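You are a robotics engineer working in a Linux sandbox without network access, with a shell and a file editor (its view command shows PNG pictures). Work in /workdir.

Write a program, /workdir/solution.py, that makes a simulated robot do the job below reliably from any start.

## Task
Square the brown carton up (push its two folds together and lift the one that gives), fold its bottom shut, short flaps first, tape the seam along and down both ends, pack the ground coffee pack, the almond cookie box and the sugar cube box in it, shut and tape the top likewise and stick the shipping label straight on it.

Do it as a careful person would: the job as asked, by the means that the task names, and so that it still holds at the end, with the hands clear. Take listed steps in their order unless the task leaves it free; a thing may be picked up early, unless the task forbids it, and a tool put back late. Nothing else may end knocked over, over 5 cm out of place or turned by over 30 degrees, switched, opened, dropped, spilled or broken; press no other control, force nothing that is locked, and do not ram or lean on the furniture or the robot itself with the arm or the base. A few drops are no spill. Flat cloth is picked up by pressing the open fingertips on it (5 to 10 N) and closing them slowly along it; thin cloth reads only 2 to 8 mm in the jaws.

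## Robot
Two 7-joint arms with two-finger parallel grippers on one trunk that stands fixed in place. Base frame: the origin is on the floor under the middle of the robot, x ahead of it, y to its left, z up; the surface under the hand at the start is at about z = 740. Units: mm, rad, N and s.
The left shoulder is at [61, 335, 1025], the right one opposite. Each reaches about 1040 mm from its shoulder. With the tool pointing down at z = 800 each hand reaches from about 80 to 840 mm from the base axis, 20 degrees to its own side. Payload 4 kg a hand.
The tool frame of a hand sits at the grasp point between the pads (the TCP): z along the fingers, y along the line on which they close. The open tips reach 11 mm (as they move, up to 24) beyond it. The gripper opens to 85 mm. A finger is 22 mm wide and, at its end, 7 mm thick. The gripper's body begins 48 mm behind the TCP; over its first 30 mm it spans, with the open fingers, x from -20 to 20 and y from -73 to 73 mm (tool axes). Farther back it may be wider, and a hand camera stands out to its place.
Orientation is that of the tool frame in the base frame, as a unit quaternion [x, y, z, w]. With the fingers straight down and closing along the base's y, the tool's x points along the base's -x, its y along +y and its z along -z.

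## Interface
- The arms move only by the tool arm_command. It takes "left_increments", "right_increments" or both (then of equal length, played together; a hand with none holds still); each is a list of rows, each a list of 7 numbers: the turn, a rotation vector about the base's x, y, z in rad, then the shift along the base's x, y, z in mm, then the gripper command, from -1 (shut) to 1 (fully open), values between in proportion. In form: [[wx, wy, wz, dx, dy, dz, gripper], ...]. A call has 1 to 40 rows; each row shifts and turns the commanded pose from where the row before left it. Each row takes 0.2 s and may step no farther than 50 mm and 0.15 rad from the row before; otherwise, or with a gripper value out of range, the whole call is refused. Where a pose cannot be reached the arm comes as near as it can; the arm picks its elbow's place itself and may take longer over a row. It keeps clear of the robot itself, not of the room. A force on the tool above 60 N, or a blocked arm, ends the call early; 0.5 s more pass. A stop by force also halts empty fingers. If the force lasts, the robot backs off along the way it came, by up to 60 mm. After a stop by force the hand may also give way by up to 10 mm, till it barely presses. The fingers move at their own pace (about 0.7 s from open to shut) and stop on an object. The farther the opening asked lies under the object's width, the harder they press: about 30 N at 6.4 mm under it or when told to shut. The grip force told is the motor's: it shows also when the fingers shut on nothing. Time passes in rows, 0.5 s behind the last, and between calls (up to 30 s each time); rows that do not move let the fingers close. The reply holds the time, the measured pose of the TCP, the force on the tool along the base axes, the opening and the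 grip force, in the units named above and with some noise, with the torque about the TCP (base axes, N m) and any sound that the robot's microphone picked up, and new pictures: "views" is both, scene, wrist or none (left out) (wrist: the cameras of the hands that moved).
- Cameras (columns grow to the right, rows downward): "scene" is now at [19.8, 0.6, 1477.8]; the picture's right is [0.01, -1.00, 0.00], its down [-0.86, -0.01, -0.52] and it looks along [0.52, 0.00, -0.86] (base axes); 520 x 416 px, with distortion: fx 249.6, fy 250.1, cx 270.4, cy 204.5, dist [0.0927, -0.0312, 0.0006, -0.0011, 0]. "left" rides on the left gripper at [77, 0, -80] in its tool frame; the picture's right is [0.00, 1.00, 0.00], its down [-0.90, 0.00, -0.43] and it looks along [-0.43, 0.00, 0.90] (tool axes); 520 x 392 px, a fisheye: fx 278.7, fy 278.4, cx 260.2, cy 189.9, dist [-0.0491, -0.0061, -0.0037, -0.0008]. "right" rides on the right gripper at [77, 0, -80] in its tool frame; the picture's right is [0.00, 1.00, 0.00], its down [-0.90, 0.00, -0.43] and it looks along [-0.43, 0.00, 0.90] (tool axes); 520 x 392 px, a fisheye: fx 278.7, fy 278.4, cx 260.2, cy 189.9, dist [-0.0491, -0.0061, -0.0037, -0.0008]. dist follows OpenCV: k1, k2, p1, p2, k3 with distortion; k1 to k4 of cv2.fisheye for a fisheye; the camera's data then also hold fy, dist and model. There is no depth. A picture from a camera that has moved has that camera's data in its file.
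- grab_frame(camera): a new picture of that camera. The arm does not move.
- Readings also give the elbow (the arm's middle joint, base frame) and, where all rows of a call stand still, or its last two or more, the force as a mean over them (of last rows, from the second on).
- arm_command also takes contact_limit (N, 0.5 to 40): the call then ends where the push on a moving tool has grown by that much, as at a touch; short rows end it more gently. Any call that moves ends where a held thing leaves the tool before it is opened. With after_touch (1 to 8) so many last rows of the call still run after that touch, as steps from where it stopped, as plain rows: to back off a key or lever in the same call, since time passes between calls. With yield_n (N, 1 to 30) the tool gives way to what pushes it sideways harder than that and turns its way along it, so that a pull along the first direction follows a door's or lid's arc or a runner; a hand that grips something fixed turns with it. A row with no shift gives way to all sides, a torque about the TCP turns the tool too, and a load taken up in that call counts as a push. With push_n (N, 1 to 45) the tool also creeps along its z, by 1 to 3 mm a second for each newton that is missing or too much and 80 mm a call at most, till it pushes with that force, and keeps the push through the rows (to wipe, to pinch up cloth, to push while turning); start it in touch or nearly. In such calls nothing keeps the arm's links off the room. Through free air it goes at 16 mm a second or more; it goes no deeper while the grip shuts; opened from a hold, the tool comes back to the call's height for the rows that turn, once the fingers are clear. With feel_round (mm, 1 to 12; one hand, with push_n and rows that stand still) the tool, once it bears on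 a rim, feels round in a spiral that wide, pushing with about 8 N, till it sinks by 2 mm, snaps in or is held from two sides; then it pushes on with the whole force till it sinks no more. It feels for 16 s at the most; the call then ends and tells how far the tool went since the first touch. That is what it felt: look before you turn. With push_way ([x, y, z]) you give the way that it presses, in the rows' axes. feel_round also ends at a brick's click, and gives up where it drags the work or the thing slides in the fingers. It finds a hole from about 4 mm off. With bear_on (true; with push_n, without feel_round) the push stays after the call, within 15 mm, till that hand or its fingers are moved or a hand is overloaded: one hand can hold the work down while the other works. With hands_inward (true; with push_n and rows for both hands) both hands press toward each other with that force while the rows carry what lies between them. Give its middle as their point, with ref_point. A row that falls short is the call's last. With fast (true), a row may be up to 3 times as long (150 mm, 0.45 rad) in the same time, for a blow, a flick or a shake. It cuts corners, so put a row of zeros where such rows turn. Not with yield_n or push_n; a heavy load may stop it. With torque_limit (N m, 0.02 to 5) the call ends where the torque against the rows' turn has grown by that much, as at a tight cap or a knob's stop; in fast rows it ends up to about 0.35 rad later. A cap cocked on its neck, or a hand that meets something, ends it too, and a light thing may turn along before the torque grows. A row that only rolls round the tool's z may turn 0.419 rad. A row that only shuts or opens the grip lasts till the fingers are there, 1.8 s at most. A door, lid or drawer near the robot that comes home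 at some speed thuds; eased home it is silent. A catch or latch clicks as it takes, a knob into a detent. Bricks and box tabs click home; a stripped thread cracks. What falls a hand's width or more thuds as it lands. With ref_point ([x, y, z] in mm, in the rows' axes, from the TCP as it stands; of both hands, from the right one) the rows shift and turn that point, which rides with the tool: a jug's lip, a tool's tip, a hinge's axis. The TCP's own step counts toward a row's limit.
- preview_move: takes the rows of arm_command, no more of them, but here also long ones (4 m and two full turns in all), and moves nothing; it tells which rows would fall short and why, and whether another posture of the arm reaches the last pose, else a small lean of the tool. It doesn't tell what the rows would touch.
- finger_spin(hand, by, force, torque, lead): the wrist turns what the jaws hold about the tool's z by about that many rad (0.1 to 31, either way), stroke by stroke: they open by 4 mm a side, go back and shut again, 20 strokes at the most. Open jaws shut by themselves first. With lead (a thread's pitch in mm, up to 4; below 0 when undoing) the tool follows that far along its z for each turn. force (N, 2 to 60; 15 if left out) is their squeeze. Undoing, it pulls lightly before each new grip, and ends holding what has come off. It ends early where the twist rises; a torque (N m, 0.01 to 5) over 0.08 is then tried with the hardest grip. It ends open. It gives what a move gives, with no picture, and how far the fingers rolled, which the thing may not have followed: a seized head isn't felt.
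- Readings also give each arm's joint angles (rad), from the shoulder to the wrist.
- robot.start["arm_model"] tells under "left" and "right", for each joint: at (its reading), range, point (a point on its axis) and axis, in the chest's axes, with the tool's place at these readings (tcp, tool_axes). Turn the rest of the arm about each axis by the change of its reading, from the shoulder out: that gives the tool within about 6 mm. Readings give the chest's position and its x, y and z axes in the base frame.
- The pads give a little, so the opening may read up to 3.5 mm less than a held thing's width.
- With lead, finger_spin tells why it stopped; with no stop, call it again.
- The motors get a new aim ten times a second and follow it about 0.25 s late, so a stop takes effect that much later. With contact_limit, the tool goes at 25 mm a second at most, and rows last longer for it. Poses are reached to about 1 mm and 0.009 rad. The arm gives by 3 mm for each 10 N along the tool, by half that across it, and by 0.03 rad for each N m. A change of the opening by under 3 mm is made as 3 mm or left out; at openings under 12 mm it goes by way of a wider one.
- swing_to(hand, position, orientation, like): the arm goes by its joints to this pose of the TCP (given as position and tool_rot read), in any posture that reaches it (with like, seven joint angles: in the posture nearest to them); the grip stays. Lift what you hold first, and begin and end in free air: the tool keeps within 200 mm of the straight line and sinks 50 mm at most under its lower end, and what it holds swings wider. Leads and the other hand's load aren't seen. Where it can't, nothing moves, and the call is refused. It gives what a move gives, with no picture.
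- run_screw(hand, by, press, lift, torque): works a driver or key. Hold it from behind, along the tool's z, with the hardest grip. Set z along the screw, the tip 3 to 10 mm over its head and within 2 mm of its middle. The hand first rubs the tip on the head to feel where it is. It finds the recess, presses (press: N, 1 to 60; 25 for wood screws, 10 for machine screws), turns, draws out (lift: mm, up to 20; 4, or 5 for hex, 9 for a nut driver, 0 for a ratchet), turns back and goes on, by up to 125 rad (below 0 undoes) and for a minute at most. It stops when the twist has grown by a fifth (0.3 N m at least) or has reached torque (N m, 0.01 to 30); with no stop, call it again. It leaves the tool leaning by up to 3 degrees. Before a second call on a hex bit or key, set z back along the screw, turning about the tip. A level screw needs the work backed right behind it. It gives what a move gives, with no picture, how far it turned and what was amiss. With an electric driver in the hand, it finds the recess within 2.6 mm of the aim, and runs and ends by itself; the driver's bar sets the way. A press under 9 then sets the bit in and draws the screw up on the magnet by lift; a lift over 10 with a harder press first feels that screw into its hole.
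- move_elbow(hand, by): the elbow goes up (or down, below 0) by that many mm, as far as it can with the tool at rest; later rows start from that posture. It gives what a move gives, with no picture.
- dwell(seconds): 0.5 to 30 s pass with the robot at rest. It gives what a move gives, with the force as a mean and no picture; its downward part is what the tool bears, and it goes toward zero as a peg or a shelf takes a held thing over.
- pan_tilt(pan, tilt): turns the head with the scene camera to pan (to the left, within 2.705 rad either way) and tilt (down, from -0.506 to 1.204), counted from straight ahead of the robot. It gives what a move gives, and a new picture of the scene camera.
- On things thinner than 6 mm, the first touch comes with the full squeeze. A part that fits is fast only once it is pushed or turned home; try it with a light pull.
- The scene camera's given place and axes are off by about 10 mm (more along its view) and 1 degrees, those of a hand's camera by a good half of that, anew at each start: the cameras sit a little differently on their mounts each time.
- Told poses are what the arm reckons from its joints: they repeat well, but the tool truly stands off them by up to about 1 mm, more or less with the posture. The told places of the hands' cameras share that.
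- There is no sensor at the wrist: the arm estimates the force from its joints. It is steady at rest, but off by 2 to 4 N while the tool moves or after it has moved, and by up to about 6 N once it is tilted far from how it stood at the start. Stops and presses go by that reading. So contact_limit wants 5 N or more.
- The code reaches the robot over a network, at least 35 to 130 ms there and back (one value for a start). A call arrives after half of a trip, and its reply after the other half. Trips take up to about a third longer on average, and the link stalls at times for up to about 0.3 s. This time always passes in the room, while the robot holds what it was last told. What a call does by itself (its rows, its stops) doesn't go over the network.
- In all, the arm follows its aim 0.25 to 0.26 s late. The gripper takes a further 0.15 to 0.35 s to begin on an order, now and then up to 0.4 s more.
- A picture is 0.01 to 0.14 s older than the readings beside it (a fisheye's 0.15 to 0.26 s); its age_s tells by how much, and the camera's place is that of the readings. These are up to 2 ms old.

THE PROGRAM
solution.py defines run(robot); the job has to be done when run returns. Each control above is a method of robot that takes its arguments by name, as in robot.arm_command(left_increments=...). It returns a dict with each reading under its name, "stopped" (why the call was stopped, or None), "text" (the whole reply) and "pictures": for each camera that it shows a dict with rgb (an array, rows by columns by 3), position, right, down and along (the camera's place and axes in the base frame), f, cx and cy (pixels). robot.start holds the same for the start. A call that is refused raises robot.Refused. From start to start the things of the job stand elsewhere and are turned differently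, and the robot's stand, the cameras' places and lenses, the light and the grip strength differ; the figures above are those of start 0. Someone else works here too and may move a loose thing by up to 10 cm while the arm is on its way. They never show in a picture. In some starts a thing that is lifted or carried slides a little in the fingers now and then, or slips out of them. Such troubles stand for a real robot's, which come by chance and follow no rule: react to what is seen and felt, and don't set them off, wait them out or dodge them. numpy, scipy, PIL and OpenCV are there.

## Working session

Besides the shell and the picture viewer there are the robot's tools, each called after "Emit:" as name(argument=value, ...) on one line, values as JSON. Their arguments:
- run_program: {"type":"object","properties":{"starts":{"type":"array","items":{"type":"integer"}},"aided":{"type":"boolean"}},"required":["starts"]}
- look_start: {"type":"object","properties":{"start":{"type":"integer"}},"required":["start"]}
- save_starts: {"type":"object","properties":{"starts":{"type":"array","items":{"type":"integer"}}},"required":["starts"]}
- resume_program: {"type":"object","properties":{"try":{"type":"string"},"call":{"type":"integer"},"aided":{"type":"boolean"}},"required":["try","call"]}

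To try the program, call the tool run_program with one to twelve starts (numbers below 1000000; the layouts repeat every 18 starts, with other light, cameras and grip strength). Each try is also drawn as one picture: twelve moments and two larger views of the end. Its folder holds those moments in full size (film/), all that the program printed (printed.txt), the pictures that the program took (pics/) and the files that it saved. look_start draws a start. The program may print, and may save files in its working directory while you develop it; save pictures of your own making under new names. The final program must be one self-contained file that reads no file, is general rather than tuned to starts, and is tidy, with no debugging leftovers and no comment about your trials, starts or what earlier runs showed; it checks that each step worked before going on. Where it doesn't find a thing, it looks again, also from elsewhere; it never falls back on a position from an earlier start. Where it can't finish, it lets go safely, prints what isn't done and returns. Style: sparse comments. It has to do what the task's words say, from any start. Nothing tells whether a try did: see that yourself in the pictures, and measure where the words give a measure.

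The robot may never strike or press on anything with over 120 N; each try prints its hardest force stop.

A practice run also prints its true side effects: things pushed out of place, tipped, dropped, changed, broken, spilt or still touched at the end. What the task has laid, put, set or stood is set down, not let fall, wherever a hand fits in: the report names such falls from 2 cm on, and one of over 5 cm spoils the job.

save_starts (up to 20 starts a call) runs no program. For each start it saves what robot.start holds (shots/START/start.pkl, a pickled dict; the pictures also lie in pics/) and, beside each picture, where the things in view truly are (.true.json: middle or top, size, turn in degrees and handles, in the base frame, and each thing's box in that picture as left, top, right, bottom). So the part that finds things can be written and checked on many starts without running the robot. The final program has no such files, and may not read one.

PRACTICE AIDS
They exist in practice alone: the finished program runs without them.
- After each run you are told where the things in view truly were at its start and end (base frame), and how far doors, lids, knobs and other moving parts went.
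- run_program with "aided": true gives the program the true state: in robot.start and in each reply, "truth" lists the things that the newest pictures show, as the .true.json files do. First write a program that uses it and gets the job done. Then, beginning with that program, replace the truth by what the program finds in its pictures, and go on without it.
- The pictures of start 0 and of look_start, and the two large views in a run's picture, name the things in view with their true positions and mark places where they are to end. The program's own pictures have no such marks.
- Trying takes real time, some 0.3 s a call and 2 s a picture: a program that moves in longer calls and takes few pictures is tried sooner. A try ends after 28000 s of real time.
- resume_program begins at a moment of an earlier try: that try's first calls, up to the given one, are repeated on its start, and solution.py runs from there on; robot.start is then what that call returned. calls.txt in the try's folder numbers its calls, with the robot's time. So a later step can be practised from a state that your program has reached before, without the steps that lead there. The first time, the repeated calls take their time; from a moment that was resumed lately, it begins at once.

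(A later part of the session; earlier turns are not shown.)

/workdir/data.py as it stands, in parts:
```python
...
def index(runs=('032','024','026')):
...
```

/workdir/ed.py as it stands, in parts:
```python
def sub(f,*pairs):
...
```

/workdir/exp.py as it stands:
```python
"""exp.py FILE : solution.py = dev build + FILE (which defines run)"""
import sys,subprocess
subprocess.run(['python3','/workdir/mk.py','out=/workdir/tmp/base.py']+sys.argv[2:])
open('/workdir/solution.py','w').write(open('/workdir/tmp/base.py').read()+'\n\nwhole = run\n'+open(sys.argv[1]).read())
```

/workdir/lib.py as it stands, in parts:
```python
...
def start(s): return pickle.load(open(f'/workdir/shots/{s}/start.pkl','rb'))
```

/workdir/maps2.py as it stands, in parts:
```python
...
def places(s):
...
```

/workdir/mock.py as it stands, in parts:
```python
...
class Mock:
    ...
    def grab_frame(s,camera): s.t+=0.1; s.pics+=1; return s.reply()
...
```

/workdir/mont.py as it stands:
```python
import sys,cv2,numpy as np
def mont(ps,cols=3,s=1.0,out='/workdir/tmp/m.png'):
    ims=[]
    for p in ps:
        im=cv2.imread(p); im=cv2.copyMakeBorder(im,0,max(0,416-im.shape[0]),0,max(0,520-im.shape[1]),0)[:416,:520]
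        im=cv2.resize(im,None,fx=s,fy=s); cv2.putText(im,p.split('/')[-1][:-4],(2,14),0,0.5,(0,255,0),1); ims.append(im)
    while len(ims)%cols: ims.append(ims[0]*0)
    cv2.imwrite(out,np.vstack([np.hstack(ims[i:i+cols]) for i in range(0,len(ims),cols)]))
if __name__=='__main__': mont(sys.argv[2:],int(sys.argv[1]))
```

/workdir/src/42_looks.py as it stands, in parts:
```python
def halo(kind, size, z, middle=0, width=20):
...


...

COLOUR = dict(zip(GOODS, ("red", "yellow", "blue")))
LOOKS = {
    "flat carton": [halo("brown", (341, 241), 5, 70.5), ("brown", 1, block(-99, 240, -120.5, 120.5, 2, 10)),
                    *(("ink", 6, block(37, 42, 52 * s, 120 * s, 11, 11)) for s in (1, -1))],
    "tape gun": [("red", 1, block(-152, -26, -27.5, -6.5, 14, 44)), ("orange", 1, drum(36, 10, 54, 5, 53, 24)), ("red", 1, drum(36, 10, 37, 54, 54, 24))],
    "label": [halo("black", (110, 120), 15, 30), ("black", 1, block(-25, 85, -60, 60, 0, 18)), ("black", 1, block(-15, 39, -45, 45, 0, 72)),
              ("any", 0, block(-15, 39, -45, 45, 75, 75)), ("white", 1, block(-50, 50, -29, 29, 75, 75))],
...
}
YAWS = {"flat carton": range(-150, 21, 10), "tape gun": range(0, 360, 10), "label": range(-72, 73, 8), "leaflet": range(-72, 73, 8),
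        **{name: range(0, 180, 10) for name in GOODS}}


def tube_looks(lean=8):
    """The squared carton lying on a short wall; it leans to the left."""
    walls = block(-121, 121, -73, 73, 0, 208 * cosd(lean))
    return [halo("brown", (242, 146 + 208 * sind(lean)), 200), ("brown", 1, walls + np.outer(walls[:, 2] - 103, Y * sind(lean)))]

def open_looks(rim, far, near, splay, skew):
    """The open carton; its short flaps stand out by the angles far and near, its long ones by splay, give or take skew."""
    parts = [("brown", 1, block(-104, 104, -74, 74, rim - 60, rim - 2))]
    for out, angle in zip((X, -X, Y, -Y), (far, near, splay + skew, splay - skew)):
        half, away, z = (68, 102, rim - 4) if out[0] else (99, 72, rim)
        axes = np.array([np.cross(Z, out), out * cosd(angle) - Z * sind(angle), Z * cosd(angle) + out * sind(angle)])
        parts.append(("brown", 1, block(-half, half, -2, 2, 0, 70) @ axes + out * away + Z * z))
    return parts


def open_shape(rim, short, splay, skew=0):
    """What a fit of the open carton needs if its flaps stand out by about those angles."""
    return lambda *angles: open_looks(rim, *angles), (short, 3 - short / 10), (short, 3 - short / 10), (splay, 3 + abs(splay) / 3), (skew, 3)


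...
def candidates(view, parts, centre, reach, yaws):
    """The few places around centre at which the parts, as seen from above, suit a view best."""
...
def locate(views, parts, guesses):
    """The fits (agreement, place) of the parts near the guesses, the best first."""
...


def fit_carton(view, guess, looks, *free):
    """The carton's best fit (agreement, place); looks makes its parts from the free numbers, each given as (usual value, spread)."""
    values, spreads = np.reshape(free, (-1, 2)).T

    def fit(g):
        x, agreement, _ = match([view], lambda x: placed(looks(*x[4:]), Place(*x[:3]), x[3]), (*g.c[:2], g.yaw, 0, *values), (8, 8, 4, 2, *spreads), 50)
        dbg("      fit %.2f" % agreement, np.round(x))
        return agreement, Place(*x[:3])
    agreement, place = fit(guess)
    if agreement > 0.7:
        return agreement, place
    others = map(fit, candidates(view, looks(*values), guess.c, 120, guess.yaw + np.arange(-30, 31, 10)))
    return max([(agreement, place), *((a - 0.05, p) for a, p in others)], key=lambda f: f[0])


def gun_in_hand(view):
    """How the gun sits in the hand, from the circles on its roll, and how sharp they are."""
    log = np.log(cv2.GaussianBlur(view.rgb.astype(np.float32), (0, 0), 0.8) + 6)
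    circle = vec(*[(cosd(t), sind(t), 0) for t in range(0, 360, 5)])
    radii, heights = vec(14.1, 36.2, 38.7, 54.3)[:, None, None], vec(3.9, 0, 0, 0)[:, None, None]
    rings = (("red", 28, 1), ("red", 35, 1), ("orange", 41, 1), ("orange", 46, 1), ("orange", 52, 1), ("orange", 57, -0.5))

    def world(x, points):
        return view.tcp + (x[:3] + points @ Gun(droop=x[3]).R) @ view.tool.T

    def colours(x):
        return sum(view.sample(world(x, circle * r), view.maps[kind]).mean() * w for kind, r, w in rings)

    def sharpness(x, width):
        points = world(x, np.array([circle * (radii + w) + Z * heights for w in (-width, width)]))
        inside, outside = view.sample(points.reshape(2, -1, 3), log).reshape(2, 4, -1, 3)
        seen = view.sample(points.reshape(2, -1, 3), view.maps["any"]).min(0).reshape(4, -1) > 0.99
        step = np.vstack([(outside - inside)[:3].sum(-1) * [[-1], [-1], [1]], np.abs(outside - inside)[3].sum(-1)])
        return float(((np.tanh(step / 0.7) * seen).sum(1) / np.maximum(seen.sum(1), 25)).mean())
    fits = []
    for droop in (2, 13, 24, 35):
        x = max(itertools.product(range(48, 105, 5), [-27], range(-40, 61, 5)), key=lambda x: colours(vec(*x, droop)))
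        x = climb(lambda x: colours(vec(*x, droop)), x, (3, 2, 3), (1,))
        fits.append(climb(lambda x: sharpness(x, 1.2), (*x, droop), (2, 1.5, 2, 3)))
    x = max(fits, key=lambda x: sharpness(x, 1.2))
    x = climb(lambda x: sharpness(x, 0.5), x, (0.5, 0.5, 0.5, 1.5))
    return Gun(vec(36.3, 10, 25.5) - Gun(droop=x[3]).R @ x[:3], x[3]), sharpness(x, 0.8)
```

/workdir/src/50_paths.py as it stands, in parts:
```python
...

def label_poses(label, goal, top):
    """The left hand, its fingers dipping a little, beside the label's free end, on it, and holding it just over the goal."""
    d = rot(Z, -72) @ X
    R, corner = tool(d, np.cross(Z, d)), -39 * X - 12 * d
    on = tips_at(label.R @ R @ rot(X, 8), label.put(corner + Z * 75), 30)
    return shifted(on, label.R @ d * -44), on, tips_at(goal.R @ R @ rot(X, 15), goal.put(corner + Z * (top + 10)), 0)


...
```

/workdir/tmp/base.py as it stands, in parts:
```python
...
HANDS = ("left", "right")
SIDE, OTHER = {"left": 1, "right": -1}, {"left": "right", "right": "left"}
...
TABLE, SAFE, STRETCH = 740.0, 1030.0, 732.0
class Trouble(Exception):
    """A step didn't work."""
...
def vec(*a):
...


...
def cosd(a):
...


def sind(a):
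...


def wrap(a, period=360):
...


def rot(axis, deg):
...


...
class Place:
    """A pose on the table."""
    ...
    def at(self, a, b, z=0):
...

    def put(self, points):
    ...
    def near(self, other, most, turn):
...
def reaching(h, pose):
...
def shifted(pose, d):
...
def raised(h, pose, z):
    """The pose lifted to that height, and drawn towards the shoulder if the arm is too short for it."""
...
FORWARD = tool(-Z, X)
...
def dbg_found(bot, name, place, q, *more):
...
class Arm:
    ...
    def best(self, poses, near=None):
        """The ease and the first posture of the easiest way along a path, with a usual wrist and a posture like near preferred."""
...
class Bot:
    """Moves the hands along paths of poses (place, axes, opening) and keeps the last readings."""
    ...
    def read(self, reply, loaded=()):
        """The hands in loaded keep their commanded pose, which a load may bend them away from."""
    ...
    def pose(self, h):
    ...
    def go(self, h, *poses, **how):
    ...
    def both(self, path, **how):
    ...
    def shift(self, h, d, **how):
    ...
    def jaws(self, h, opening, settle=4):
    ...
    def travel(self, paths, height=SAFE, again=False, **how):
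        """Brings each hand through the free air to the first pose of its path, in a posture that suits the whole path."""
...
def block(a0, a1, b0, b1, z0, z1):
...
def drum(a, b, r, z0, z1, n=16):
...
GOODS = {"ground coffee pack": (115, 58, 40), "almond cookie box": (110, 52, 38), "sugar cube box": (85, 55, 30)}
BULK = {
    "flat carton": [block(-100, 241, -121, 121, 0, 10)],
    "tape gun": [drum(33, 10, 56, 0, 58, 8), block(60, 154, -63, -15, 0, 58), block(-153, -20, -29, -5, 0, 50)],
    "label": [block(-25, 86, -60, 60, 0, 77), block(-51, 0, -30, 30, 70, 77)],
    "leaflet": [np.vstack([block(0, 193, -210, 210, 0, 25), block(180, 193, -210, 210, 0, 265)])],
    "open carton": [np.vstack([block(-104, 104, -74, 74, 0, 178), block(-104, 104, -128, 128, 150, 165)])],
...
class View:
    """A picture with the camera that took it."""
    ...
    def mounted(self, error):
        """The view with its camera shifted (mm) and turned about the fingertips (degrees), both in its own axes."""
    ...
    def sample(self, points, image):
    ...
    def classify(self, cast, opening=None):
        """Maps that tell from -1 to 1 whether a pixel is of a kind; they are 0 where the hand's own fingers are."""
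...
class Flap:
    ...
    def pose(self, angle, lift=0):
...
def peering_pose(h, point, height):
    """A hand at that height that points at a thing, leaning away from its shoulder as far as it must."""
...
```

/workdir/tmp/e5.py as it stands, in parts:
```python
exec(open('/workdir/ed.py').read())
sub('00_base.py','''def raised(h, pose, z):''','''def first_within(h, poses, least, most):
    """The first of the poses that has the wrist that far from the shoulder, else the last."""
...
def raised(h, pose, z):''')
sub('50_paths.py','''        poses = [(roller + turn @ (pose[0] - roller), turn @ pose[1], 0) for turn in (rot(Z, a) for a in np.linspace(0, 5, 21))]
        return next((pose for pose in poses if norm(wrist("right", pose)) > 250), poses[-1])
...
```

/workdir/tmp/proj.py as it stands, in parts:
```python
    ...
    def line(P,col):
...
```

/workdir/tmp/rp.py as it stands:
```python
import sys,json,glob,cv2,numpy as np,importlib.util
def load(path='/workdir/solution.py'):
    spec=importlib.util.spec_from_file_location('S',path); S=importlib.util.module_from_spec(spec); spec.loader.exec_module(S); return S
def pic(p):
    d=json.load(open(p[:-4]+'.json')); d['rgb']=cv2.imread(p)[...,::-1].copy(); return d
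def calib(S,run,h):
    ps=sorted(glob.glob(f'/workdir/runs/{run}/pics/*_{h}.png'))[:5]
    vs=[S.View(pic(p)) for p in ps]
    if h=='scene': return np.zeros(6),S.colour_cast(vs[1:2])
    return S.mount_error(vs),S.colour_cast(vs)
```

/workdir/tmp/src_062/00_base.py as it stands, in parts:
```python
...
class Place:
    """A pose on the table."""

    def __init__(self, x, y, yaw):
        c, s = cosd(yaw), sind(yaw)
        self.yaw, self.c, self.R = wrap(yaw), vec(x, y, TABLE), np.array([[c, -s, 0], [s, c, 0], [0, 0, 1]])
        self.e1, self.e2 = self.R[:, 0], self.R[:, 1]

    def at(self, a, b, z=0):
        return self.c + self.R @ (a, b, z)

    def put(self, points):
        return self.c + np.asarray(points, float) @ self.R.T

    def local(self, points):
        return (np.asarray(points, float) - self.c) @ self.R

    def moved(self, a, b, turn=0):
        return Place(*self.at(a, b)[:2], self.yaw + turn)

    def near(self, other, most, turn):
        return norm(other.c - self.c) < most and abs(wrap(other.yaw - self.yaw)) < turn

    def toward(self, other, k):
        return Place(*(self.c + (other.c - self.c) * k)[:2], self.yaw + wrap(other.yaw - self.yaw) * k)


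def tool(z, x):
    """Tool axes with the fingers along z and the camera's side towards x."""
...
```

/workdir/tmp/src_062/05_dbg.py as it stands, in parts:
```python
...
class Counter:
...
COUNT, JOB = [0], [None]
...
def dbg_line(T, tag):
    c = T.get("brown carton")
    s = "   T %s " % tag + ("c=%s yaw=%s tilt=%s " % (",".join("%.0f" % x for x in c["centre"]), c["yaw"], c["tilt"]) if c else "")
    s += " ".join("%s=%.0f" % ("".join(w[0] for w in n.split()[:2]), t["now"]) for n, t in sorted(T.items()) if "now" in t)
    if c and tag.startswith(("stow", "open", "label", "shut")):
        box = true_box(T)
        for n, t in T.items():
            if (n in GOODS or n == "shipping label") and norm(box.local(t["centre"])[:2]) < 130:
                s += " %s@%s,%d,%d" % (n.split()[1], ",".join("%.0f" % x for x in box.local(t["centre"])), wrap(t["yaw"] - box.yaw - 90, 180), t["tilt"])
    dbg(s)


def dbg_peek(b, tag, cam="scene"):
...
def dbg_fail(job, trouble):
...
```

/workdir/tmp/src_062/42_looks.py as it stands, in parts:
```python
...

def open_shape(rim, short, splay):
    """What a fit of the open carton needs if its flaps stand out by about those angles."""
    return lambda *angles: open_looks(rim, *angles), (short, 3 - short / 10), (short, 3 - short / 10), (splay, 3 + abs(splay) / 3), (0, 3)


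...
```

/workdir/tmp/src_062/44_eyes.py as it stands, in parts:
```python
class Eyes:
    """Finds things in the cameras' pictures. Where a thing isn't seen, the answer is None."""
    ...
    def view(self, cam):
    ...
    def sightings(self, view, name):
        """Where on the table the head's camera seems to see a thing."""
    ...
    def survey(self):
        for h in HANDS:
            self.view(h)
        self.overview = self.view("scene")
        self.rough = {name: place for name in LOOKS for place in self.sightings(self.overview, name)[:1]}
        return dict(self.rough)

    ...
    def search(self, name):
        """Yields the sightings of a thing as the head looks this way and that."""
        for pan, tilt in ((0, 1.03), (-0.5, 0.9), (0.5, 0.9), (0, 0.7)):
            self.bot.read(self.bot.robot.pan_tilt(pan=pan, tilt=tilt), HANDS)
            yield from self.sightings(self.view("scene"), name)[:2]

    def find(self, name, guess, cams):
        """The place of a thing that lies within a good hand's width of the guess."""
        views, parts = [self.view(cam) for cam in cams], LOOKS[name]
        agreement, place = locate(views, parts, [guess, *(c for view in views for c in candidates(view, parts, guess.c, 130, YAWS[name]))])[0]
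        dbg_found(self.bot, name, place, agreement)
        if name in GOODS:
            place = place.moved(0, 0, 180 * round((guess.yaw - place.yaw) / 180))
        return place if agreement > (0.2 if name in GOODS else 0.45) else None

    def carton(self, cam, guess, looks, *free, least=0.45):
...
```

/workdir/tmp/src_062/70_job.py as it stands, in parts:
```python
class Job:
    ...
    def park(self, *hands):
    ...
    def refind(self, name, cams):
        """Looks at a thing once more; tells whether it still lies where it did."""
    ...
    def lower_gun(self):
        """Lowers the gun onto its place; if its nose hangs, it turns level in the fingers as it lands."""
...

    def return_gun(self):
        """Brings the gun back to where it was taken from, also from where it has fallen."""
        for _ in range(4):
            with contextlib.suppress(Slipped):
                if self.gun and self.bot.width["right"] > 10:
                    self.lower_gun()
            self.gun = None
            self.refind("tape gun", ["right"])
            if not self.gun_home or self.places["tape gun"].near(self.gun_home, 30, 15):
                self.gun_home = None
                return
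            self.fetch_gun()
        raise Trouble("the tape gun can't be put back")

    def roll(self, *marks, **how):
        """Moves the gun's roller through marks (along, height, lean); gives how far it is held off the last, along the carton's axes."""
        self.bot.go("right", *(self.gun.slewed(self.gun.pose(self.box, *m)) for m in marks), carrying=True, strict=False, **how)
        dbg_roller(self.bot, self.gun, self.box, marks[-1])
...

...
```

Emit:
resume_program(try="062_start323", call=234, aided=true)

```text
start 323: the program ran to its end; ended at 518 s after 2 calls; force stops 0; side effects: coffee carton back top is still touched; coffee carton front top is still touched; gp gun is still touched; picture: runs/068_start323/film.png
truly, at the start (base frame, mm): brown carton middle [429.0, -206.0, 742.0], turned -78.0 degrees; ground coffee pack middle [367.0, -19.0, 760.0], turned 30.0 degrees; brown carton inside top [386.0, -215.0, 813.0], turned -78.0 degrees; almond cookie box middle [366.0, 93.0, 759.0], turned -13.0 degrees; sugar cube box middle [514.0, 24.0, 755.0], turned -113.0 degrees; shipping label middle [653.0, 36.0, 815.0], turned -88.0 degrees; brown carton back top flap middle [542.0, -325.0, 751.0], turned to 0.0 degrees (shut 90.0, open 0.0); brown carton back wall middle [458.0, -343.0, 751.0], turned to 178.0 degrees (shut 90.0, open 0.0); brown carton back bottom flap middle [373.0, -360.0, 751.0], turned to 0.0 degrees (shut 90.0, open 0.0); red tape gun middle [532.0, -533.0, 769.0], turned 13.0 degrees; brown carton front top flap middle [514.0, -188.0, 742.0], turned to 0.0 degrees (shut 90.0, open 0.0); brown carton left top flap middle [504.0, -159.0, 748.0], turned to 0.0 degrees (shut 90.0, open 0.0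); brown carton left wall middle [423.0, -176.0, 748.0], turned to 2.0 degrees (shut 90.0, open 0.0); brown carton front bottom flap middle [345.0, -223.0, 742.0], turned to 0.0 degrees (shut 90.0, open 0.0); brown carton left bottom flap middle [343.0, -193.0, 748.0], turned to 0.0 degrees (shut 90.0, open 0.0); label feeder middle [683.0, 37.0, 777.0], turned -88.0 degrees
truly, at the end (base frame, mm): brown carton middle [478.0, -163.0, 792.0], turned 14.0 degrees; ground coffee pack middle [542.0, -224.0, 767.0], turned -77.0 degrees; brown carton inside top [496.0, -233.0, 748.0], turned 14.0 degrees; almond cookie box middle [459.0, -238.0, 766.0], turned -77.0 degrees; sugar cube box middle [534.0, -222.0, 802.0], turned -76.0 degrees; shipping label middle [653.0, 36.0, 815.0], turned -88.0 degrees; brown carton left top flap middle [434.0, -247.0, 839.0], turned to 89.7 degrees (shut 90.0, open 0.0); brown carton front top flap middle [487.0, -198.0, 843.0], turned to 90.0 degrees (shut 90.0, open 0.0); brown carton back top flap middle [511.0, -266.0, 843.0], turned to 89.6 degrees (shut 90.0, open 0.0); red tape gun middle [531.0, -534.0, 769.0], turned 12.0 degrees; brown carton left wall middle [400.0, -257.0, 792.0], turned to 87.3 degrees (shut 90.0, open 0.0); brown carton left bottom flap middle [434.0, -247.0, 745.0], turned to 89.7 degrees (shut 90.0, open 0.0); brown carton back wall middle [520.0, -301.0, 792.0], turned to 92.7 degrees (shut 90.0, open 0.0); brown carton front bottom flap middle [487.0, -198.0, 742.0], turned to 90.0 degrees (shut 90.0, open 0.0); brown carton back bottom flap middle [511.0, -266.0, 742.0], turned to 90.0 degrees (shut 90.0, open 0.0); label feeder middle [683.0, 37.0, 777.0], turned -88.0 degrees
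truly, parts that move: brown carton back top flap turns from 90 (shut) to 0 (open) degrees: 0 at the start, -79.6 to 89.6 on the way, 89.6 at the end; brown carton back wall turns from 90 (shut) to 0 (open) degrees: 178 at the start, 51 to 178 on the way, 92.7 at the end; brown carton back bottom flap turns from 90 (shut) to 0 (open) degrees: 0 at the start, -35.8 to 90.2 on the way, 90 at the end; brown carton front top flap turns from 90 (shut) to 0 (open) degrees: 0 at the start, -74.1 to 90 on the way, 90 at the end; brown carton left top flap turns from 90 (shut) to 0 (open) degrees: 0 at the start, 0 to 107.8 on the way, 89.7 at the end; brown carton left wall turns from 90 (shut) to 0 (open) degrees: 2 at the start, 2 to 129.1 on the way, 87.3 at the end; brown carton front bottom flap turns from 90 (shut) to 0 (open) degrees: 0 at the start, -44.3 to 90.3 on the way, 90 at the end; brown carton left bottom flap turns from 90 (shut) to 0 (open) degrees: 0 at the start, 0 to 111.7 on the way, 89.7 at the end
t: 517.7
left_position: [447.5, -246.3, 852.6]
left_tool_rot: [-0.128, 0.991, 0.001, 0.024]
left_wrist_force: [-2.3, 1.8, 18.3]
left_mean force: [-2.49, 1.91, 18.3]
left_torque: [0.24, -0.05, 0.19]
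left_grip_width: 87.8
left_grip_force: 1.9
left_joint angles: [0.768, 1.316, -1.286, 0.581, 1.244, 1.628, 1.564]
left_elbow: [359.1, 55.0, 1136.9]
right_position: [493.3, -560.2, 771.3]
right_tool_rot: [0.994, 0.11, 0.0, 0.0]
right_wrist_force: [-0.5, 0.6, 1.7]
right_mean force: [0.29, 0.65, 0.64]
right_torque: [-0.05, 0.11, -0.04]
right_grip_width: 22.0
right_grip_force: 22.0
right_joint angles: [-0.976, 0.97, -0.84, 1.669, 0.878, 0.923, 0.005]
right_elbow: [247.0, -619.0, 1266.0]
right joints allow a turn about the tool's z of: [4.538, -3.316]
chest position: [-0.3, 0.2, 1024.9]
chest axes: [[1.0, 0.0, 0.0003], [0.0, 1.0, -0.0002], [-0.0003, 0.0002, 1.0]]
head pan, tilt: [-0.279, 1.051]
[{'name': 'red tape gun', 'centre': [531.0, -534.0, 769.0], 'size': [307.0, 125.0, 58.0], 'yaw': 12.0, 'tilt': 0, 'foot_top_z': [740.0, 798.0], 'handles': [[443.0, -571.0, 769.0]]}]
[{'name': 'red tape gun', 'centre': [531.0, -534.0, 769.0], 'size': [307.0, 125.0, 58.0], 'yaw': 12.0, 'tilt': 0, 'foot_top_z': [740.0, 798.0], 'handles': [[443.0, -571.0, 769.0]]}]
```

```bash
cd /workdir; cat > tmp/g1.py <<'E'
def run(robot):
    print(robot.start["text"][:420])
    bot = Bot(robot)
    bot.grip = {"left": 85, "right": 85}
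    bot.go("left", raised("left", bot.pose("left"), SAFE + 60), strict=False)
    bot.travel({"left": [(vec(450, 380, 1060), FORWARD, 85)]})
    for p in (vec(700, -180, 780), vec(740, -230, 780), vec(680, -120, 780)):
        bot.travel({"right": [peering_pose("right", p, 1050)]}, settle=1, strict=False)
        r = robot.grab_frame(camera="right")
        print([t for t in r.get("truth", []) if "gun" in t["name"]])
E
python3 exp.py tmp/g1.py
```

```text
2219 lines
```

Emit:
resume_program(try="062_start323", call=237, aided=true)

```text
start 323: the program ran to its end; ended at 542 s after 11 calls; force stops 0; side effects: none; picture: runs/069_start323/film.png
truly, at the start (base frame, mm): brown carton middle [429.0, -206.0, 742.0], turned -78.0 degrees; ground coffee pack middle [367.0, -19.0, 760.0], turned 30.0 degrees; brown carton inside top [386.0, -215.0, 813.0], turned -78.0 degrees; almond cookie box middle [366.0, 93.0, 759.0], turned -13.0 degrees; sugar cube box middle [514.0, 24.0, 755.0], turned -113.0 degrees; shipping label middle [653.0, 36.0, 815.0], turned -88.0 degrees; brown carton back top flap middle [542.0, -325.0, 751.0], turned to 0.0 degrees (shut 90.0, open 0.0); brown carton back wall middle [458.0, -343.0, 751.0], turned to 178.0 degrees (shut 90.0, open 0.0); brown carton back bottom flap middle [373.0, -360.0, 751.0], turned to 0.0 degrees (shut 90.0, open 0.0); red tape gun middle [532.0, -533.0, 769.0], turned 13.0 degrees; brown carton front top flap middle [514.0, -188.0, 742.0], turned to 0.0 degrees (shut 90.0, open 0.0); brown carton left top flap middle [504.0, -159.0, 748.0], turned to 0.0 degrees (shut 90.0, open 0.0); brown carton left wall middle [423.0, -176.0, 748.0], turned to 2.0 degrees (shut 90.0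, open 0.0); brown carton front bottom flap middle [345.0, -223.0, 742.0], turned to 0.0 degrees (shut 90.0, open 0.0); brown carton left bottom flap middle [343.0, -193.0, 748.0], turned to 0.0 degrees (shut 90.0, open 0.0); label feeder middle [683.0, 37.0, 777.0], turned -88.0 degrees
truly, at the end (base frame, mm): brown carton middle [476.0, -159.0, 792.0], turned 13.0 degrees; almond cookie box middle [455.0, -234.0, 766.0], turned -78.0 degrees; sugar cube box middle [531.0, -220.0, 802.0], turned -77.0 degrees; shipping label middle [653.0, 36.0, 815.0], turned -88.0 degrees; brown carton right top flap middle [560.0, -215.0, 840.0], turned to 88.6 degrees (shut 90.0, open 0.0); brown carton front top flap middle [482.0, -187.0, 865.0], turned to 52.6 degrees (shut 90.0, open 0.0); brown carton right wall middle [594.0, -206.0, 792.0], turned to 87.3 degrees (shut 90.0, open 0.0); brown carton back top flap middle [507.0, -270.0, 865.0], turned to 52.4 degrees (shut 90.0, open 0.0); brown carton left top flap middle [430.0, -241.0, 840.0], turned to 88.6 degrees (shut 90.0, open 0.0); label feeder middle [683.0, 37.0, 777.0], turned -88.0 degrees; brown carton back wall middle [514.0, -298.0, 792.0], turned to 92.7 degrees (shut 90.0, open 0.0); carton leaflet middle [919.0, -147.0, 873.0], turned -86.0 degrees; brown carton left wall middle [395.0, -251.0, 792.0], turned to 87.3 degrees (shut 90.0, open 0.0); red napkin middle [652.0, 271.0, 748.0], its own corners [[622.0, 398.0, 741.0], [691.0, 216.0, 754.0], [669.0, 318.0, 755.0], [780.0, 265.0, 749.0]], 36% lying open
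truly, parts that move: brown carton back top flap turns from 90 (shut) to 0 (open) degrees: 0 at the start, 0 to 89.8 on the way, 52.4 at the end; brown carton back wall turns from 90 (shut) to 0 (open) degrees: 178 at the start, 92.7 to 178 on the way, 92.7 at the end; brown carton back bottom flap turns from 90 (shut) to 0 (open) degrees: 0 at the start, 0 to 0 on the way, 0 at the end; brown carton front top flap turns from 90 (shut) to 0 (open) degrees: 0 at the start, 0 to 90 on the way, 52.6 at the end; brown carton left top flap turns from 90 (shut) to 0 (open) degrees: 0 at the start, 0 to 89.7 on the way, 88.6 at the end; brown carton left wall turns from 90 (shut) to 0 (open) degrees: 2 at the start, 2 to 87.3 on the way, 87.3 at the end; brown carton front bottom flap turns from 90 (shut) to 0 (open) degrees: 0 at the start, 0 to 0 on the way, 0 at the end; brown carton left bottom flap turns from 90 (shut) to 0 (open) degrees: 0 at the start, 0 to 89.7 on the way, 89.7 at the end
t: 524.1
left_position: [447.5, -246.3, 852.5]
left_tool_rot: [-0.128, 0.991, 0.001, 0.024]
left_wrist_force: [-2.7, 2.1, 18.6]
left_torque: [0.25, -0.06, 0.2]
left_grip_width: 87.8
left_grip_force: 2.3
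left_joint angles: [0.768, 1.316, -1.286, 0.579, 1.244, 1.628, 1.564]
left_elbow: [359.1, 55.0, 1136.9]
right_position: [601.1, -304.3, 1111.5]
right_tool_rot: [0.747, -0.465, -0.22, -0.422]
right_wrist_force: [0.7, 0
[]
[{'name': 'red tape gun', 'centre': [763.0, -548.0, 767.0], 'size': [307.0, 125.0, 58.0], 'yaw': 154.0, 'tilt': 176, 'foot_top_z': [727.0, 808.0], 'handles': [[840.0, -603.0, 761.0]]}]
[]
```

```bash
cd /workdir; ls runs/069_start323/pics | grep png | tail -4; python3 mont.py 3 $(ls runs/069_start323/pics/*right.png | tail -3)
```

```text
287_right.png
289_right.png
291_right.png
```

View /workdir/tmp/m.png

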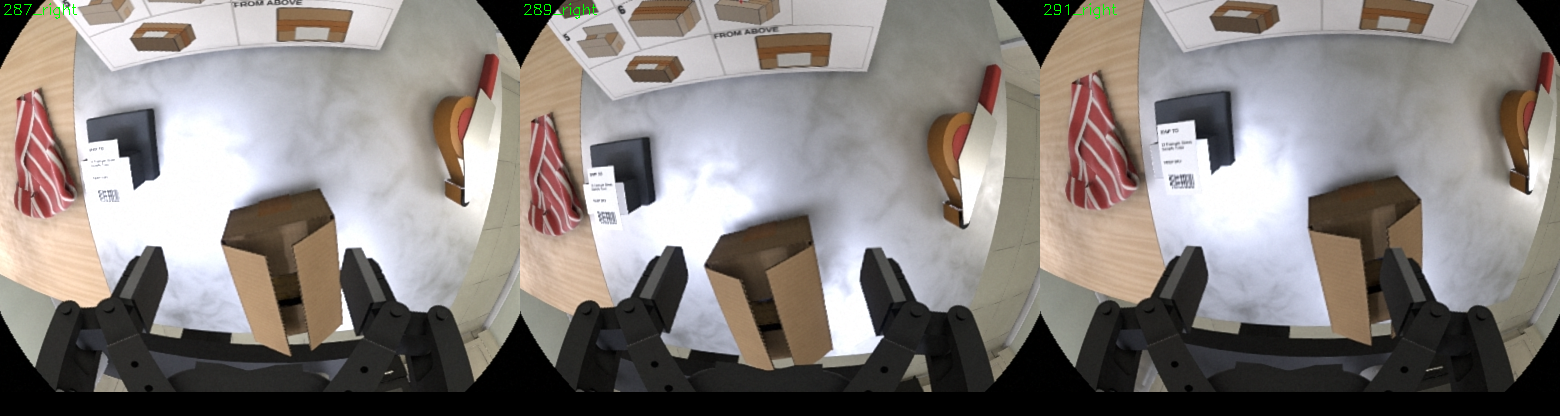

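```bash
cd /workdir; python3 mk.py final out=tmp/f.py >/dev/null; cat > tmp/g2.py <<'E'
import sys; sys.path.insert(0,'/workdir/tmp')
from rp import *
S=load('/workdir/tmp/f.py')
run='062_start323'
out=[]
for n,h in (('310','right'),('303','left'),('308','right')):
    err,cast=calib(S,run,h)
    v=S.View(pic(f'/workdir/runs/{run}/pics/{n}_{h}.png')).mounted(err)
    P=S.Place(*eval(sys.argv[1]))
    a,b=np.meshgrid(np.arange(-180,180,.5),np.arange(90,-90,-.5))
    im=v.sample(P.put(np.dstack([a,b,0*a+57])),v.rgb).copy()
    for x in range(-160,161,20): cv2.line(im,((x+180)*2,0),((x+180)*2,359),(0,255,0) if x else (0,0,255),1) if x%40==0 else 0
    for y in range(-80,81,40): cv2.line(im,(0,(90-y)*2),(719,(90-y)*2),(0,255,0) if y else (0,0,255),1)
    out.append(im)
cv2.imwrite('/workdir/tmp/m.png',np.vstack(out)[...,::-1])
E
python3 tmp/g2.py "(738,-170,-80)"
```

```text
(no output)
```

View /workdir/tmp/m.png

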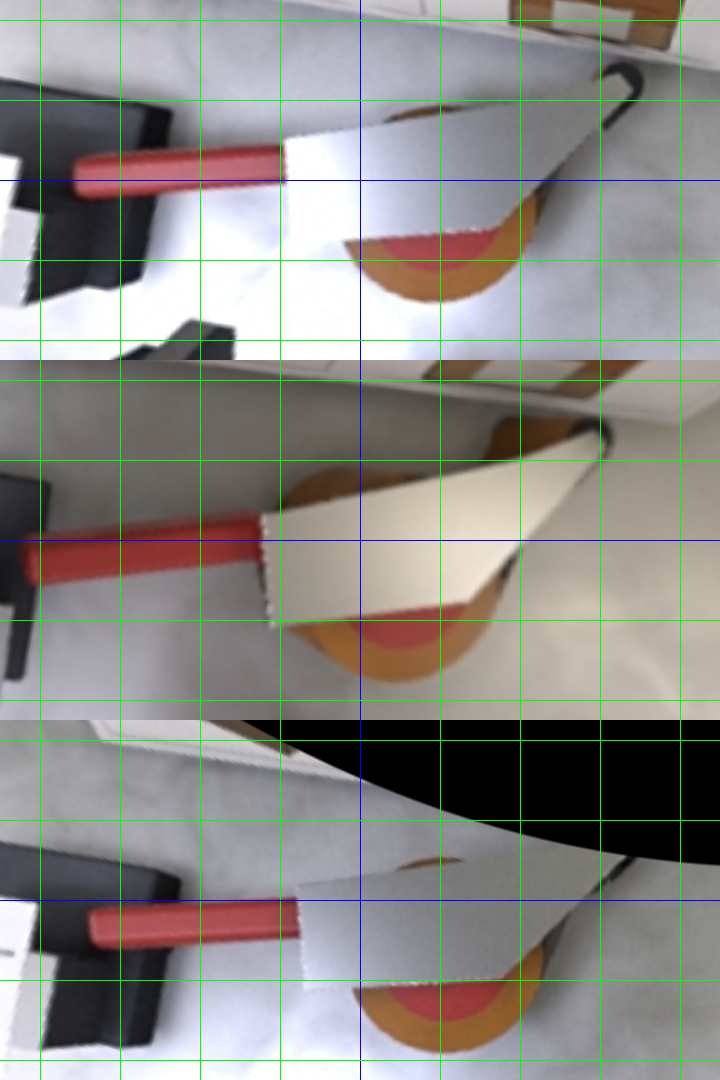

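```bash
cd /workdir; cp -r src tmp/src_069; python3 - <<'E'
exec(open('/workdir/ed.py').read())
sub('00_base.py', '''    """A pose on the table."""

''', '''    """A pose on the table."""
    upturned = False

''')
sub('42_looks.py', '''    "label": [halo("black"''', '''    "upturned gun": [("red", 1, block(-152, -26, -27.5, -6.5, 14, 44)), ("orange", 1, drum(36, -44, 54, 5, 53, 24)), ("red", 1, drum(36, -44, 37, 53, 53, 24)),
                     ("any", 0, PLATE), ("orange", -0.5, PLATE * (0.9, 0.8, 1) - Y * 6), ("red", -0.5, drum(36, -32, 21, 57, 57))],
    "label": [halo("black"''',
'''COLOUR = dict(''', '''PLATE = vec((-38, -8, 57), (-38, -61, 57), (68, -61, 57), (143, 10, 57), (138, 18, 57))
COLOUR = dict(''',
'''"tape gun": range(0, 360, 10), "label": range(-72, 73, 8), "leaflet": range(-72, 73, 8),
        **{name: range(0, 180, 10) for name in GOODS}}
''', '''"label": range(-72, 73, 8), "leaflet": range(-72, 73, 8),
        **{name: range(0, 360, 10) for name in ("tape gun", "upturned gun")}, **{name: range(0, 180, 10) for name in GOODS}}


def sides(name):
    return (name, "upturned gun") if name == "tape gun" else (name,)
''',
'''def open_looks(rim, far, near, splay, skew):
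    """The open carton; its short flaps stand out by the angles far and near, its long ones by splay, give or take skew."""''',
'''def open_looks(rim, far, near, splay, skew):
    """The open carton; its short flaps stand out by the angles far and near, its long ones by splay, give or take skew."""''',
'''def open_shape(rim, short, splay, skew=0):''', '''def open_shape(rim, short, splay):''', '(skew, 3)', '(0, 3)')
s=open('src/42_looks.py').read()
a=s.index('def fit_carton('); b=s.index('def gun_in_hand(')
open('src/42_looks.py','w').write(s[:a]+s[b:])
sub('44_eyes.py', 'for name in LOOKS for place', 'for name in LOOKS if name in BULK for place',
'''            yield from self.sightings(self.view("scene"), name)[:2]
''', '''            view = self.view("scene")
            yield from (place for side in sides(name) for place in self.sightings(view, side)[:2])
''',
'''        views, parts = [self.view(cam) for cam in cams], LOOKS[name]
        agreement, place = locate(views, parts, [guess, *(c for view in views for c in candidates(view, parts, guess.c, 130, YAWS[name]))])[0]
        dbg_found(self.bot, name, place, agreement)
        if name in GOODS:
            place = place.moved(0, 0, 180 * round((guess.yaw - place.yaw) / 180))
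        return place if agreement > (0.2 if name in GOODS else 0.45) else None
''', '''        views = [self.view(cam) for cam in cams]
        for side, least in zip(sides(name), (0.2 if name in GOODS else 0.45, 0.6)):
            agreement, place = locate(views, LOOKS[side], [guess, *(c for view in views for c in candidates(view, LOOKS[side], guess.c, 130, YAWS[side]))])[0]
            dbg_found(self.bot, side, place, agreement)
            if name in GOODS:
                place = place.moved(0, 0, 180 * round((guess.yaw - place.yaw) / 180))
            if agreement > least:
                place.upturned = side != name
                return place
        return None
''')
E
diff tmp/src_062/42_looks.py src/42_looks.py; python3 mk.py final out=tmp/f.py; cat > tmp/g3.py <<'E'
import sys; sys.path.insert(0,'/workdir/tmp')
from rp import *
S=load('/workdir/tmp/f.py')
def test(run,n,h,g):
    err,cast=calib(S,run,h)
    v=S.View(pic(f'/workdir/runs/{run}/pics/{n}_{h}.png')).mounted(err).classify(cast,85)
    g=S.Place(*g); s=''
    for side in S.sides('tape gun'):
        if h=='scene':
            f=S.locate([v],S.LOOKS[side],S.candidates(v,S.LOOKS[side],S.vec(720,-150,0),520,S.YAWS[side]))
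        else: f=S.locate([v],S.LOOKS[side],[g,*S.candidates(v,S.LOOKS[side],g.c,130,S.YAWS[side])])[:1]
        s+=' | '+side+' '+' '.join('%.2f (%.0f %.0f %.0f)'%(a,*p.c[:2],p.yaw) for a,p in f)
    print(run,n,h,s,flush=True)
for n,h in (('310','right'),('303','left'),('308','right'),('301','left'),('297','left'),('295','left'),('315','right'),('317','right'),('285','scene'),('287','scene'),('291','scene')): test('062_start323',n,h,(700,-150,0))
for n,h,g in (('295','left',(620,200,0)),('297','left',(700,200,0)),('306','right',(500,-250,0))): test('062_start323',n,h,g)
for p in sorted(glob.glob('/workdir/runs/062_start323/pics/0[0-3]*_[lr]*.png'))[4:14]:
    n,h=p.split('/')[-1][:-4].split('_'); v=S.View(pic(p)); c=v.tcp+v.tool[:,2]*(780-v.tcp[2])/v.tool[2,2]
    test('062_start323',n,h,(*c[:2],0))
E
python3 tmp/g3.py
```

```text
15a16
> PLATE = vec((-38, -8, 57), (-38, -61, 57), (68, -61, 57), (143, 10, 57), (138, 18, 57))
20a22,23
>     "upturned gun": [("red", 1, block(-152, -26, -27.5, -6.5, 14, 44)), ("orange", 1, drum(36, -44, 54, 5, 53, 24)), ("red", 1, drum(36, -44, 37, 53, 53, 24)),
>                      ("any", 0, PLATE), ("orange", -0.5, PLATE * (0.9, 0.8, 1) - Y * 6), ("red", -0.5, drum(36, -32, 21, 57, 57))],
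27,28c30,35
< YAWS = {"flat carton": range(-150, 21, 10), "tape gun": range(0, 360, 10), "label": range(-72, 73, 8), "leaflet": range(-72, 73, 8),
<         **{name: range(0, 180, 10) for name in GOODS}}
---
> YAWS = {"flat carton": range(-150, 21, 10), "label": range(-72, 73, 8), "leaflet": range(-72, 73, 8),
>         **{name: range(0, 360, 10) for name in ("tape gun", "upturned gun")}, **{name: range(0, 180, 10) for name in GOODS}}
> 
> 
> def sides(name):
>     return (name, "upturned gun") if name == "tape gun" else (name,)
1928 lines
062_start323 310 right  | tape gun -0.03 (439 42 142) | upturned gun 0.74 (767 -160 -74)
062_start323 303 left  | tape gun -0.01 (495 -269 -165) | upturned gun 0.71 (757 -148 -72)
062_start323 308 right  | tape gun 0.00 (842 -281 -90) | upturned gun 0.80 (756 -168 -75)
062_start323 301 left  | tape gun 0.00 (702 -9 5) | upturned gun 0.81 (758 -150 -75)
062_start323 297 left  | tape gun -0.00 (494 -109 57) | upturned gun 0.46 (756 -154 -72)
062_start323 295 left  | tape gun 0.00 (846 -293 37) | upturned gun 0.48 (755 -153 -74)
062_start323 315 right  | tape gun 0.17 (837 11 21) | upturned gun 0.34 (763 -189 -76)
062_start323 317 right  | tape gun -0.02 (453 -162 140) | upturned gun -0.48 (777 -180 -76)
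062_start323 285 scene  | tape gun 0.08 (683 280 -21) -0.13 (606 286 -175) -0.17 (604 236 -149) | upturned gun 0.69 (772 -144 -77) 0.02 (680 369 12) -0.44 (707 197 -117)
062_start323 287 scene  | tape gun 0.04 (671 281 -20) -0.17 (631 277 -180) -0.27 (598 248 -145) | upturned gun 0.68 (772 -143 -76) -0.11 (673 375 11) -0.53 (708 197 -119)
062_start323 291 scene  | tape gun 0.08 (674 283 -20) -0.07 (627 276 178) -0.12 (597 242 -148) | upturned gun 0.72 (770 -144 -75) 0.06 (686 357 7) -0.35 (703 193 -120)
062_start323 295 left  | tape gun 0.19 (708 272 -16) | upturned gun 0.52 (722 326 43)
062_start323 297 left  | tape gun 0.44 (638 339 156) | upturned gun 0.59 (583 242 178)
062_start323 306 right  | tape gun -0.00 (667 -288 -95) | upturned gun -1.02 (578 -302 120)
062_start323 012 left  | tape gun -0.30 (531 0 -9) | upturned gun 0.57 (439 55 40)
062_start323 018 left  | tape gun -0.06 (240 -40 179) | upturned gun 0.45 (428 79 50)
062_start323 020 left  | tape gun 0.69 (326 -100 -129) | upturned gun -0.50 (607 127 -102)
062_start323 023 left  | tape gun 0.19 (530 235 179) | upturned gun -0.20 (718 170 -113)
062_start323 026 right  | tape gun 0.52 (532 -537 11) | upturned gun 0.40 (502 -502 36)
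062_start323 029 right  | tape gun -0.43 (453 -402 -22) | upturned gun -0.29 (556 -399 81)
062_start323 032 left  | tape gun 0.77 (276 -38 -179) | upturned gun 0.54 (311 -101 -142)
062_start323 033 right  | tape gun 0.40 (600 -499 11) | upturned gun -0.40 (518 -401 96)
062_start323 039 left  | tape gun 0.88 (279 6 162) | upturned gun 0.31 (306 -100 -150)
```

```bash
cd /workdir; python3 - <<'E'
exec(open('/workdir/ed.py').read())
sub('44_eyes.py','0.45, 0.6))','0.45, 0.62))')
sub('50_paths.py','''def label_poses(''','''def hanging_path(gun, along, turn, hang):
    """The right hand, rolled by turn, on the gun's handle, from where the gun lies flat till its nose, which stays, is that steeply below."""
    length = 154 - along
    return [reaching("right", (gun.at(154 - length * cosd(a), -17, 30 + length * sind(a)), rot(Z, turn) @ gun.R @ FORWARD, 0)) for a in np.linspace(0, hang, 8)]


def ferrying_path(gun, goal, turn):
    """The ways up and down on which the gun is carried high over the carton; its nose may hang."""
    def way(place):
        path = hanging_path(place, -60, turn, 52)
        return path + [reaching("right", (path[-1][0] + Z * z, rot(Z, turn) @ place.R @ FORWARD, 0)) for z in (60, 140, 220)]
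    return way(gun), way(goal)[::-1]


def somersault_path(gun, goal):
    """The ways up and down on which the gun, held at its handle's end, hangs, is swung past the plumb line and lands on its other side."""
    def top(along, pitch):
        return goal.at(along, -17, 345), rot(goal.e2, -pitch) @ goal.R @ FORWARD, 0
    down = [(p, rot(goal.e2, -50 * k / 7) @ goal.R @ FORWARD, 0) for k, (p, _, _) in enumerate(hanging_path(goal, -128, 0, 75))]
    return hanging_path(gun, -128, 180, 70) + [top(-100, -20)], [top(-30, 50), top(90, 50), *down[::-1]]


def label_poses(''')
s=open('src/70_job.py').read()
a=s.index('    def return_gun(self):'); b=s.index('    def roll(self')
s=s[:a]+'''    def move_gun(self, ways):
        """Takes the lying gun and lays it down again; ways gives the hand's paths up and down for its place."""
        bot = self.bot

        def grip(z):
            return (*shifted(ways(self.places["tape gun"])[0][0], Z * z)[:2], 55)
        self.park("left")
        bot.travel({"right": [grip(150), *sum(ways(self.places["tape gun"]), [])]}, settle=1)
        if not self.refind("tape gun", ["right"]):
            return
        bot.go("right", grip(50))
        if not bot.go("right", grip(0), step=8, touch=15) and 16 < bot.jaws("right", 18, 6) < 28:
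            up, down = ([(*pose[:2], 18) for pose in way] for way in ways(self.places["tape gun"]))
            bot.go("right", *up, step=25, settle=3, carrying=True)
            dbg_peek(bot, "gun up")
            bot.travel({"right": down}, carrying=True)
            dbg_peek(bot, "gun over")
            bot.go("right", *down, step=18, settle=1, carrying=True)
            dbg_peek(bot, "gun down")
        bot.jaws("right", 55)
        bot.shift("right", Z * 150, settle=1, strict=False)

    def return_gun(self):
        """Brings the gun back to where it was taken from, also from where it has fallen and whichever side is up."""
        bot, home = self.bot, self.gun_home
        with contextlib.suppress(Slipped):
            if self.gun and bot.width["right"] > 10:
                self.lower_gun()
        self.gun = None
        for _ in range(6):
            self.refind("tape gun", ["right"])
            gun = self.places["tape gun"]
            if not home or gun.near(home, 30, 15) and not gun.upturned:
                self.gun_home = None
                return
            goal = home.moved(0, -34, 180) if gun.upturned else home
            with contextlib.suppress(Slipped):
                if gun.near(goal, 40, 20) and gun.upturned:
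                    self.move_gun(lambda gun: somersault_path(gun, home.moved(0, 0, wrap(gun.yaw - goal.yaw))))
                    self.places["tape gun"] = home
                else:
                    turn = max((0, 180), key=lambda t: bot.arm["right"].best(sum(ferrying_path(gun, goal, t), []))[0])
                    self.move_gun(lambda gun: ferrying_path(gun, goal, turn))
                    self.places["tape gun"] = goal
        raise Trouble("the tape gun can't be put back")

'''+s[b:]
open('src/70_job.py','w').write(s)
sub('05_dbg.py','''    if c and tag.startswith(("stow"''','''    if "gun" in tag and "red tape gun" in T:
        s = "   T %s %s" % (tag, {k: v for k, v in T["red tape gun"].items() if k in ("centre", "yaw", "tilt", "foot_top_z", "handles")})
    if c and tag.startswith(("stow"''')
E
cat > tmp/g1.py <<'E'
def make_job(robot):
    job = Job.__new__(Job)
    robot = Counter(robot)
    job.bot = bot = Bot(robot)
    JOB[0] = job
    job.places, job.box, job.depth, job.gun, job.gun_home, job.loaded = {}, None, None, None, None, ()
    job.eyes = eyes = Eyes.__new__(Eyes)
    eyes.bot, eyes.error, eyes.cast, eyes.samples = bot, {"scene": np.zeros(6)}, {}, {h: [] for h in HANDS}
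    bot.grip = {"left": 85, "right": 85}
    bot.both(lambda h: [raised(h, bot.pose(h), SAFE + 60)], strict=False)
    job.park(*HANDS)
    for k in range(3):
        for h in HANDS: eyes.view(h)
        bot.both(lambda h: [shifted(bot.pose(h), X * 30 - Y * 30 * SIDE[h])])
    return job
E
cat tmp/g1.py > tmp/g4.py; cat >> tmp/g4.py <<'E'
def run(robot):
    job = make_job(robot)
    job.gun_home = job.places["tape gun"] = Place(531, -534, 12)
    try:
        job.return_gun()
    except Exception as t:
        dbg_fail(job, t); print(repr(t))
    job.park(*HANDS)
    dbg_peek(job.bot, "gun end")
E
python3 exp.py tmp/g4.py
```

```text
2273 lines
```

Emit:
resume_program(try="062_start323", call=237, aided=true)

```text
start 323: the program ran to its end; ended at 700 s after 91 calls; force stops 0; side effects: none; picture: runs/070_start323/film.png
truly, at the start (base frame, mm): brown carton middle [429.0, -206.0, 742.0], turned -78.0 degrees; ground coffee pack middle [367.0, -19.0, 760.0], turned 30.0 degrees; brown carton inside top [386.0, -215.0, 813.0], turned -78.0 degrees; almond cookie box middle [366.0, 93.0, 759.0], turned -13.0 degrees; sugar cube box middle [514.0, 24.0, 755.0], turned -113.0 degrees; shipping label middle [653.0, 36.0, 815.0], turned -88.0 degrees; brown carton back top flap middle [542.0, -325.0, 751.0], turned to 0.0 degrees (shut 90.0, open 0.0); brown carton back wall middle [458.0, -343.0, 751.0], turned to 178.0 degrees (shut 90.0, open 0.0); brown carton back bottom flap middle [373.0, -360.0, 751.0], turned to 0.0 degrees (shut 90.0, open 0.0); red tape gun middle [532.0, -533.0, 769.0], turned 13.0 degrees; brown carton front top flap middle [514.0, -188.0, 742.0], turned to 0.0 degrees (shut 90.0, open 0.0); brown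 carton left top flap middle [504.0, -159.0, 748.0], turned to 0.0 degrees (shut 90.0, open 0.0); brown carton left wall middle [423.0, -176.0, 748.0], turned to 2.0 degrees (shut 90.0, open 0.0); brown carton front bottom flap middle [345.0, -223.0, 742.0], turned to 0.0 degrees (shut 90.0, open 0.0); brown carton left bottom flap middle [343.0, -193.0, 748.0], turned to 0.0 degrees (shut 90.0, open 0.0); label feeder middle [683.0, 37.0, 777.0], turned -88.0 degrees
truly, at the end (base frame, mm): brown carton middle [466.0, -153.0, 792.0], turned 9.0 degrees; ground coffee pack middle [527.0, -221.0, 767.0], turned -82.0 degrees; brown carton inside top [477.0, -224.0, 748.0], turned 9.0 degrees; sugar cube box middle [521.0, -218.0, 802.0], turned -80.0 degrees; shipping label middle [653.0, 36.0, 815.0], turned -88.0 degrees; brown carton back top flap middle [490.0, -266.0, 865.0], turned to 52.3 degrees (shut 90.0, open 0.0); brown carton back wall middle [494.0, -294.0, 792.0], turned to 92.7 degrees (shut 90.0, open 0.0); brown carton left top flap middle [415.0, -233.0, 840.0], turned to 88.6 degrees (shut 90.0, open 0.0); brown carton right top flap middle [546.0, -215.0, 840.0], turned to 88.6 degrees (shut 90.0, open 0.0); brown carton front top flap middle [470.0, -181.0, 865.0], turned to 52.4 degrees (shut 90.0, open 0.0); brown carton left wall middle [380.0, -240.0, 792.0], turned to 87.3 degrees (shut 90.0, open 0.0); red napkin middle [652.0, 271.0, 748.0], its own corners [[622.0, 398.0, 741.0], [691.0, 216.0, 754.0], [669.0, 318.0, 755.0], [780.0, 265.0, 749.0]], 36% lying open; brown carton right wall middle [581.0, -208.0, 792.0], turned to 87.3 degrees (shut 90.0, open 0.0); brown carton front bottom flap middle [472.0, -189.0, 742.0], turned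 to 90.0 degrees (shut 90.0, open 0.0)
truly, parts that move: brown carton back top flap turns from 90 (shut) to 0 (open) degrees: 0 at the start, 0 to 89.8 on the way, 52.3 at the end; brown carton back wall turns from 90 (shut) to 0 (open) degrees: 178 at the start, 92.7 to 178 on the way, 92.7 at the end; brown carton back bottom flap turns from 90 (shut) to 0 (open) degrees: 0 at the start, 0 to 0 on the way, 0 at the end; brown carton front top flap turns from 90 (shut) to 0 (open) degrees: 0 at the start, 0 to 90 on the way, 52.4 at the end; brown carton left top flap turns from 90 (shut) to 0 (open) degrees: 0 at the start, 0 to 89.7 on the way, 88.6 at the end; brown carton left wall turns from 90 (shut) to 0 (open) degrees: 2 at the start, 2 to 87.3 on the way, 87.3 at the end; brown carton front bottom flap turns from 90 (shut) to 0 (open) degrees: 0 at the start, 0 to 90 on the way, 90 at the end; brown carton left bottom flap turns from 90 (shut) to 0 (open) degrees: 0 at the start, 0 to 0 on the way, 0 at the end
Trouble("the tape gun can't be put back")
```

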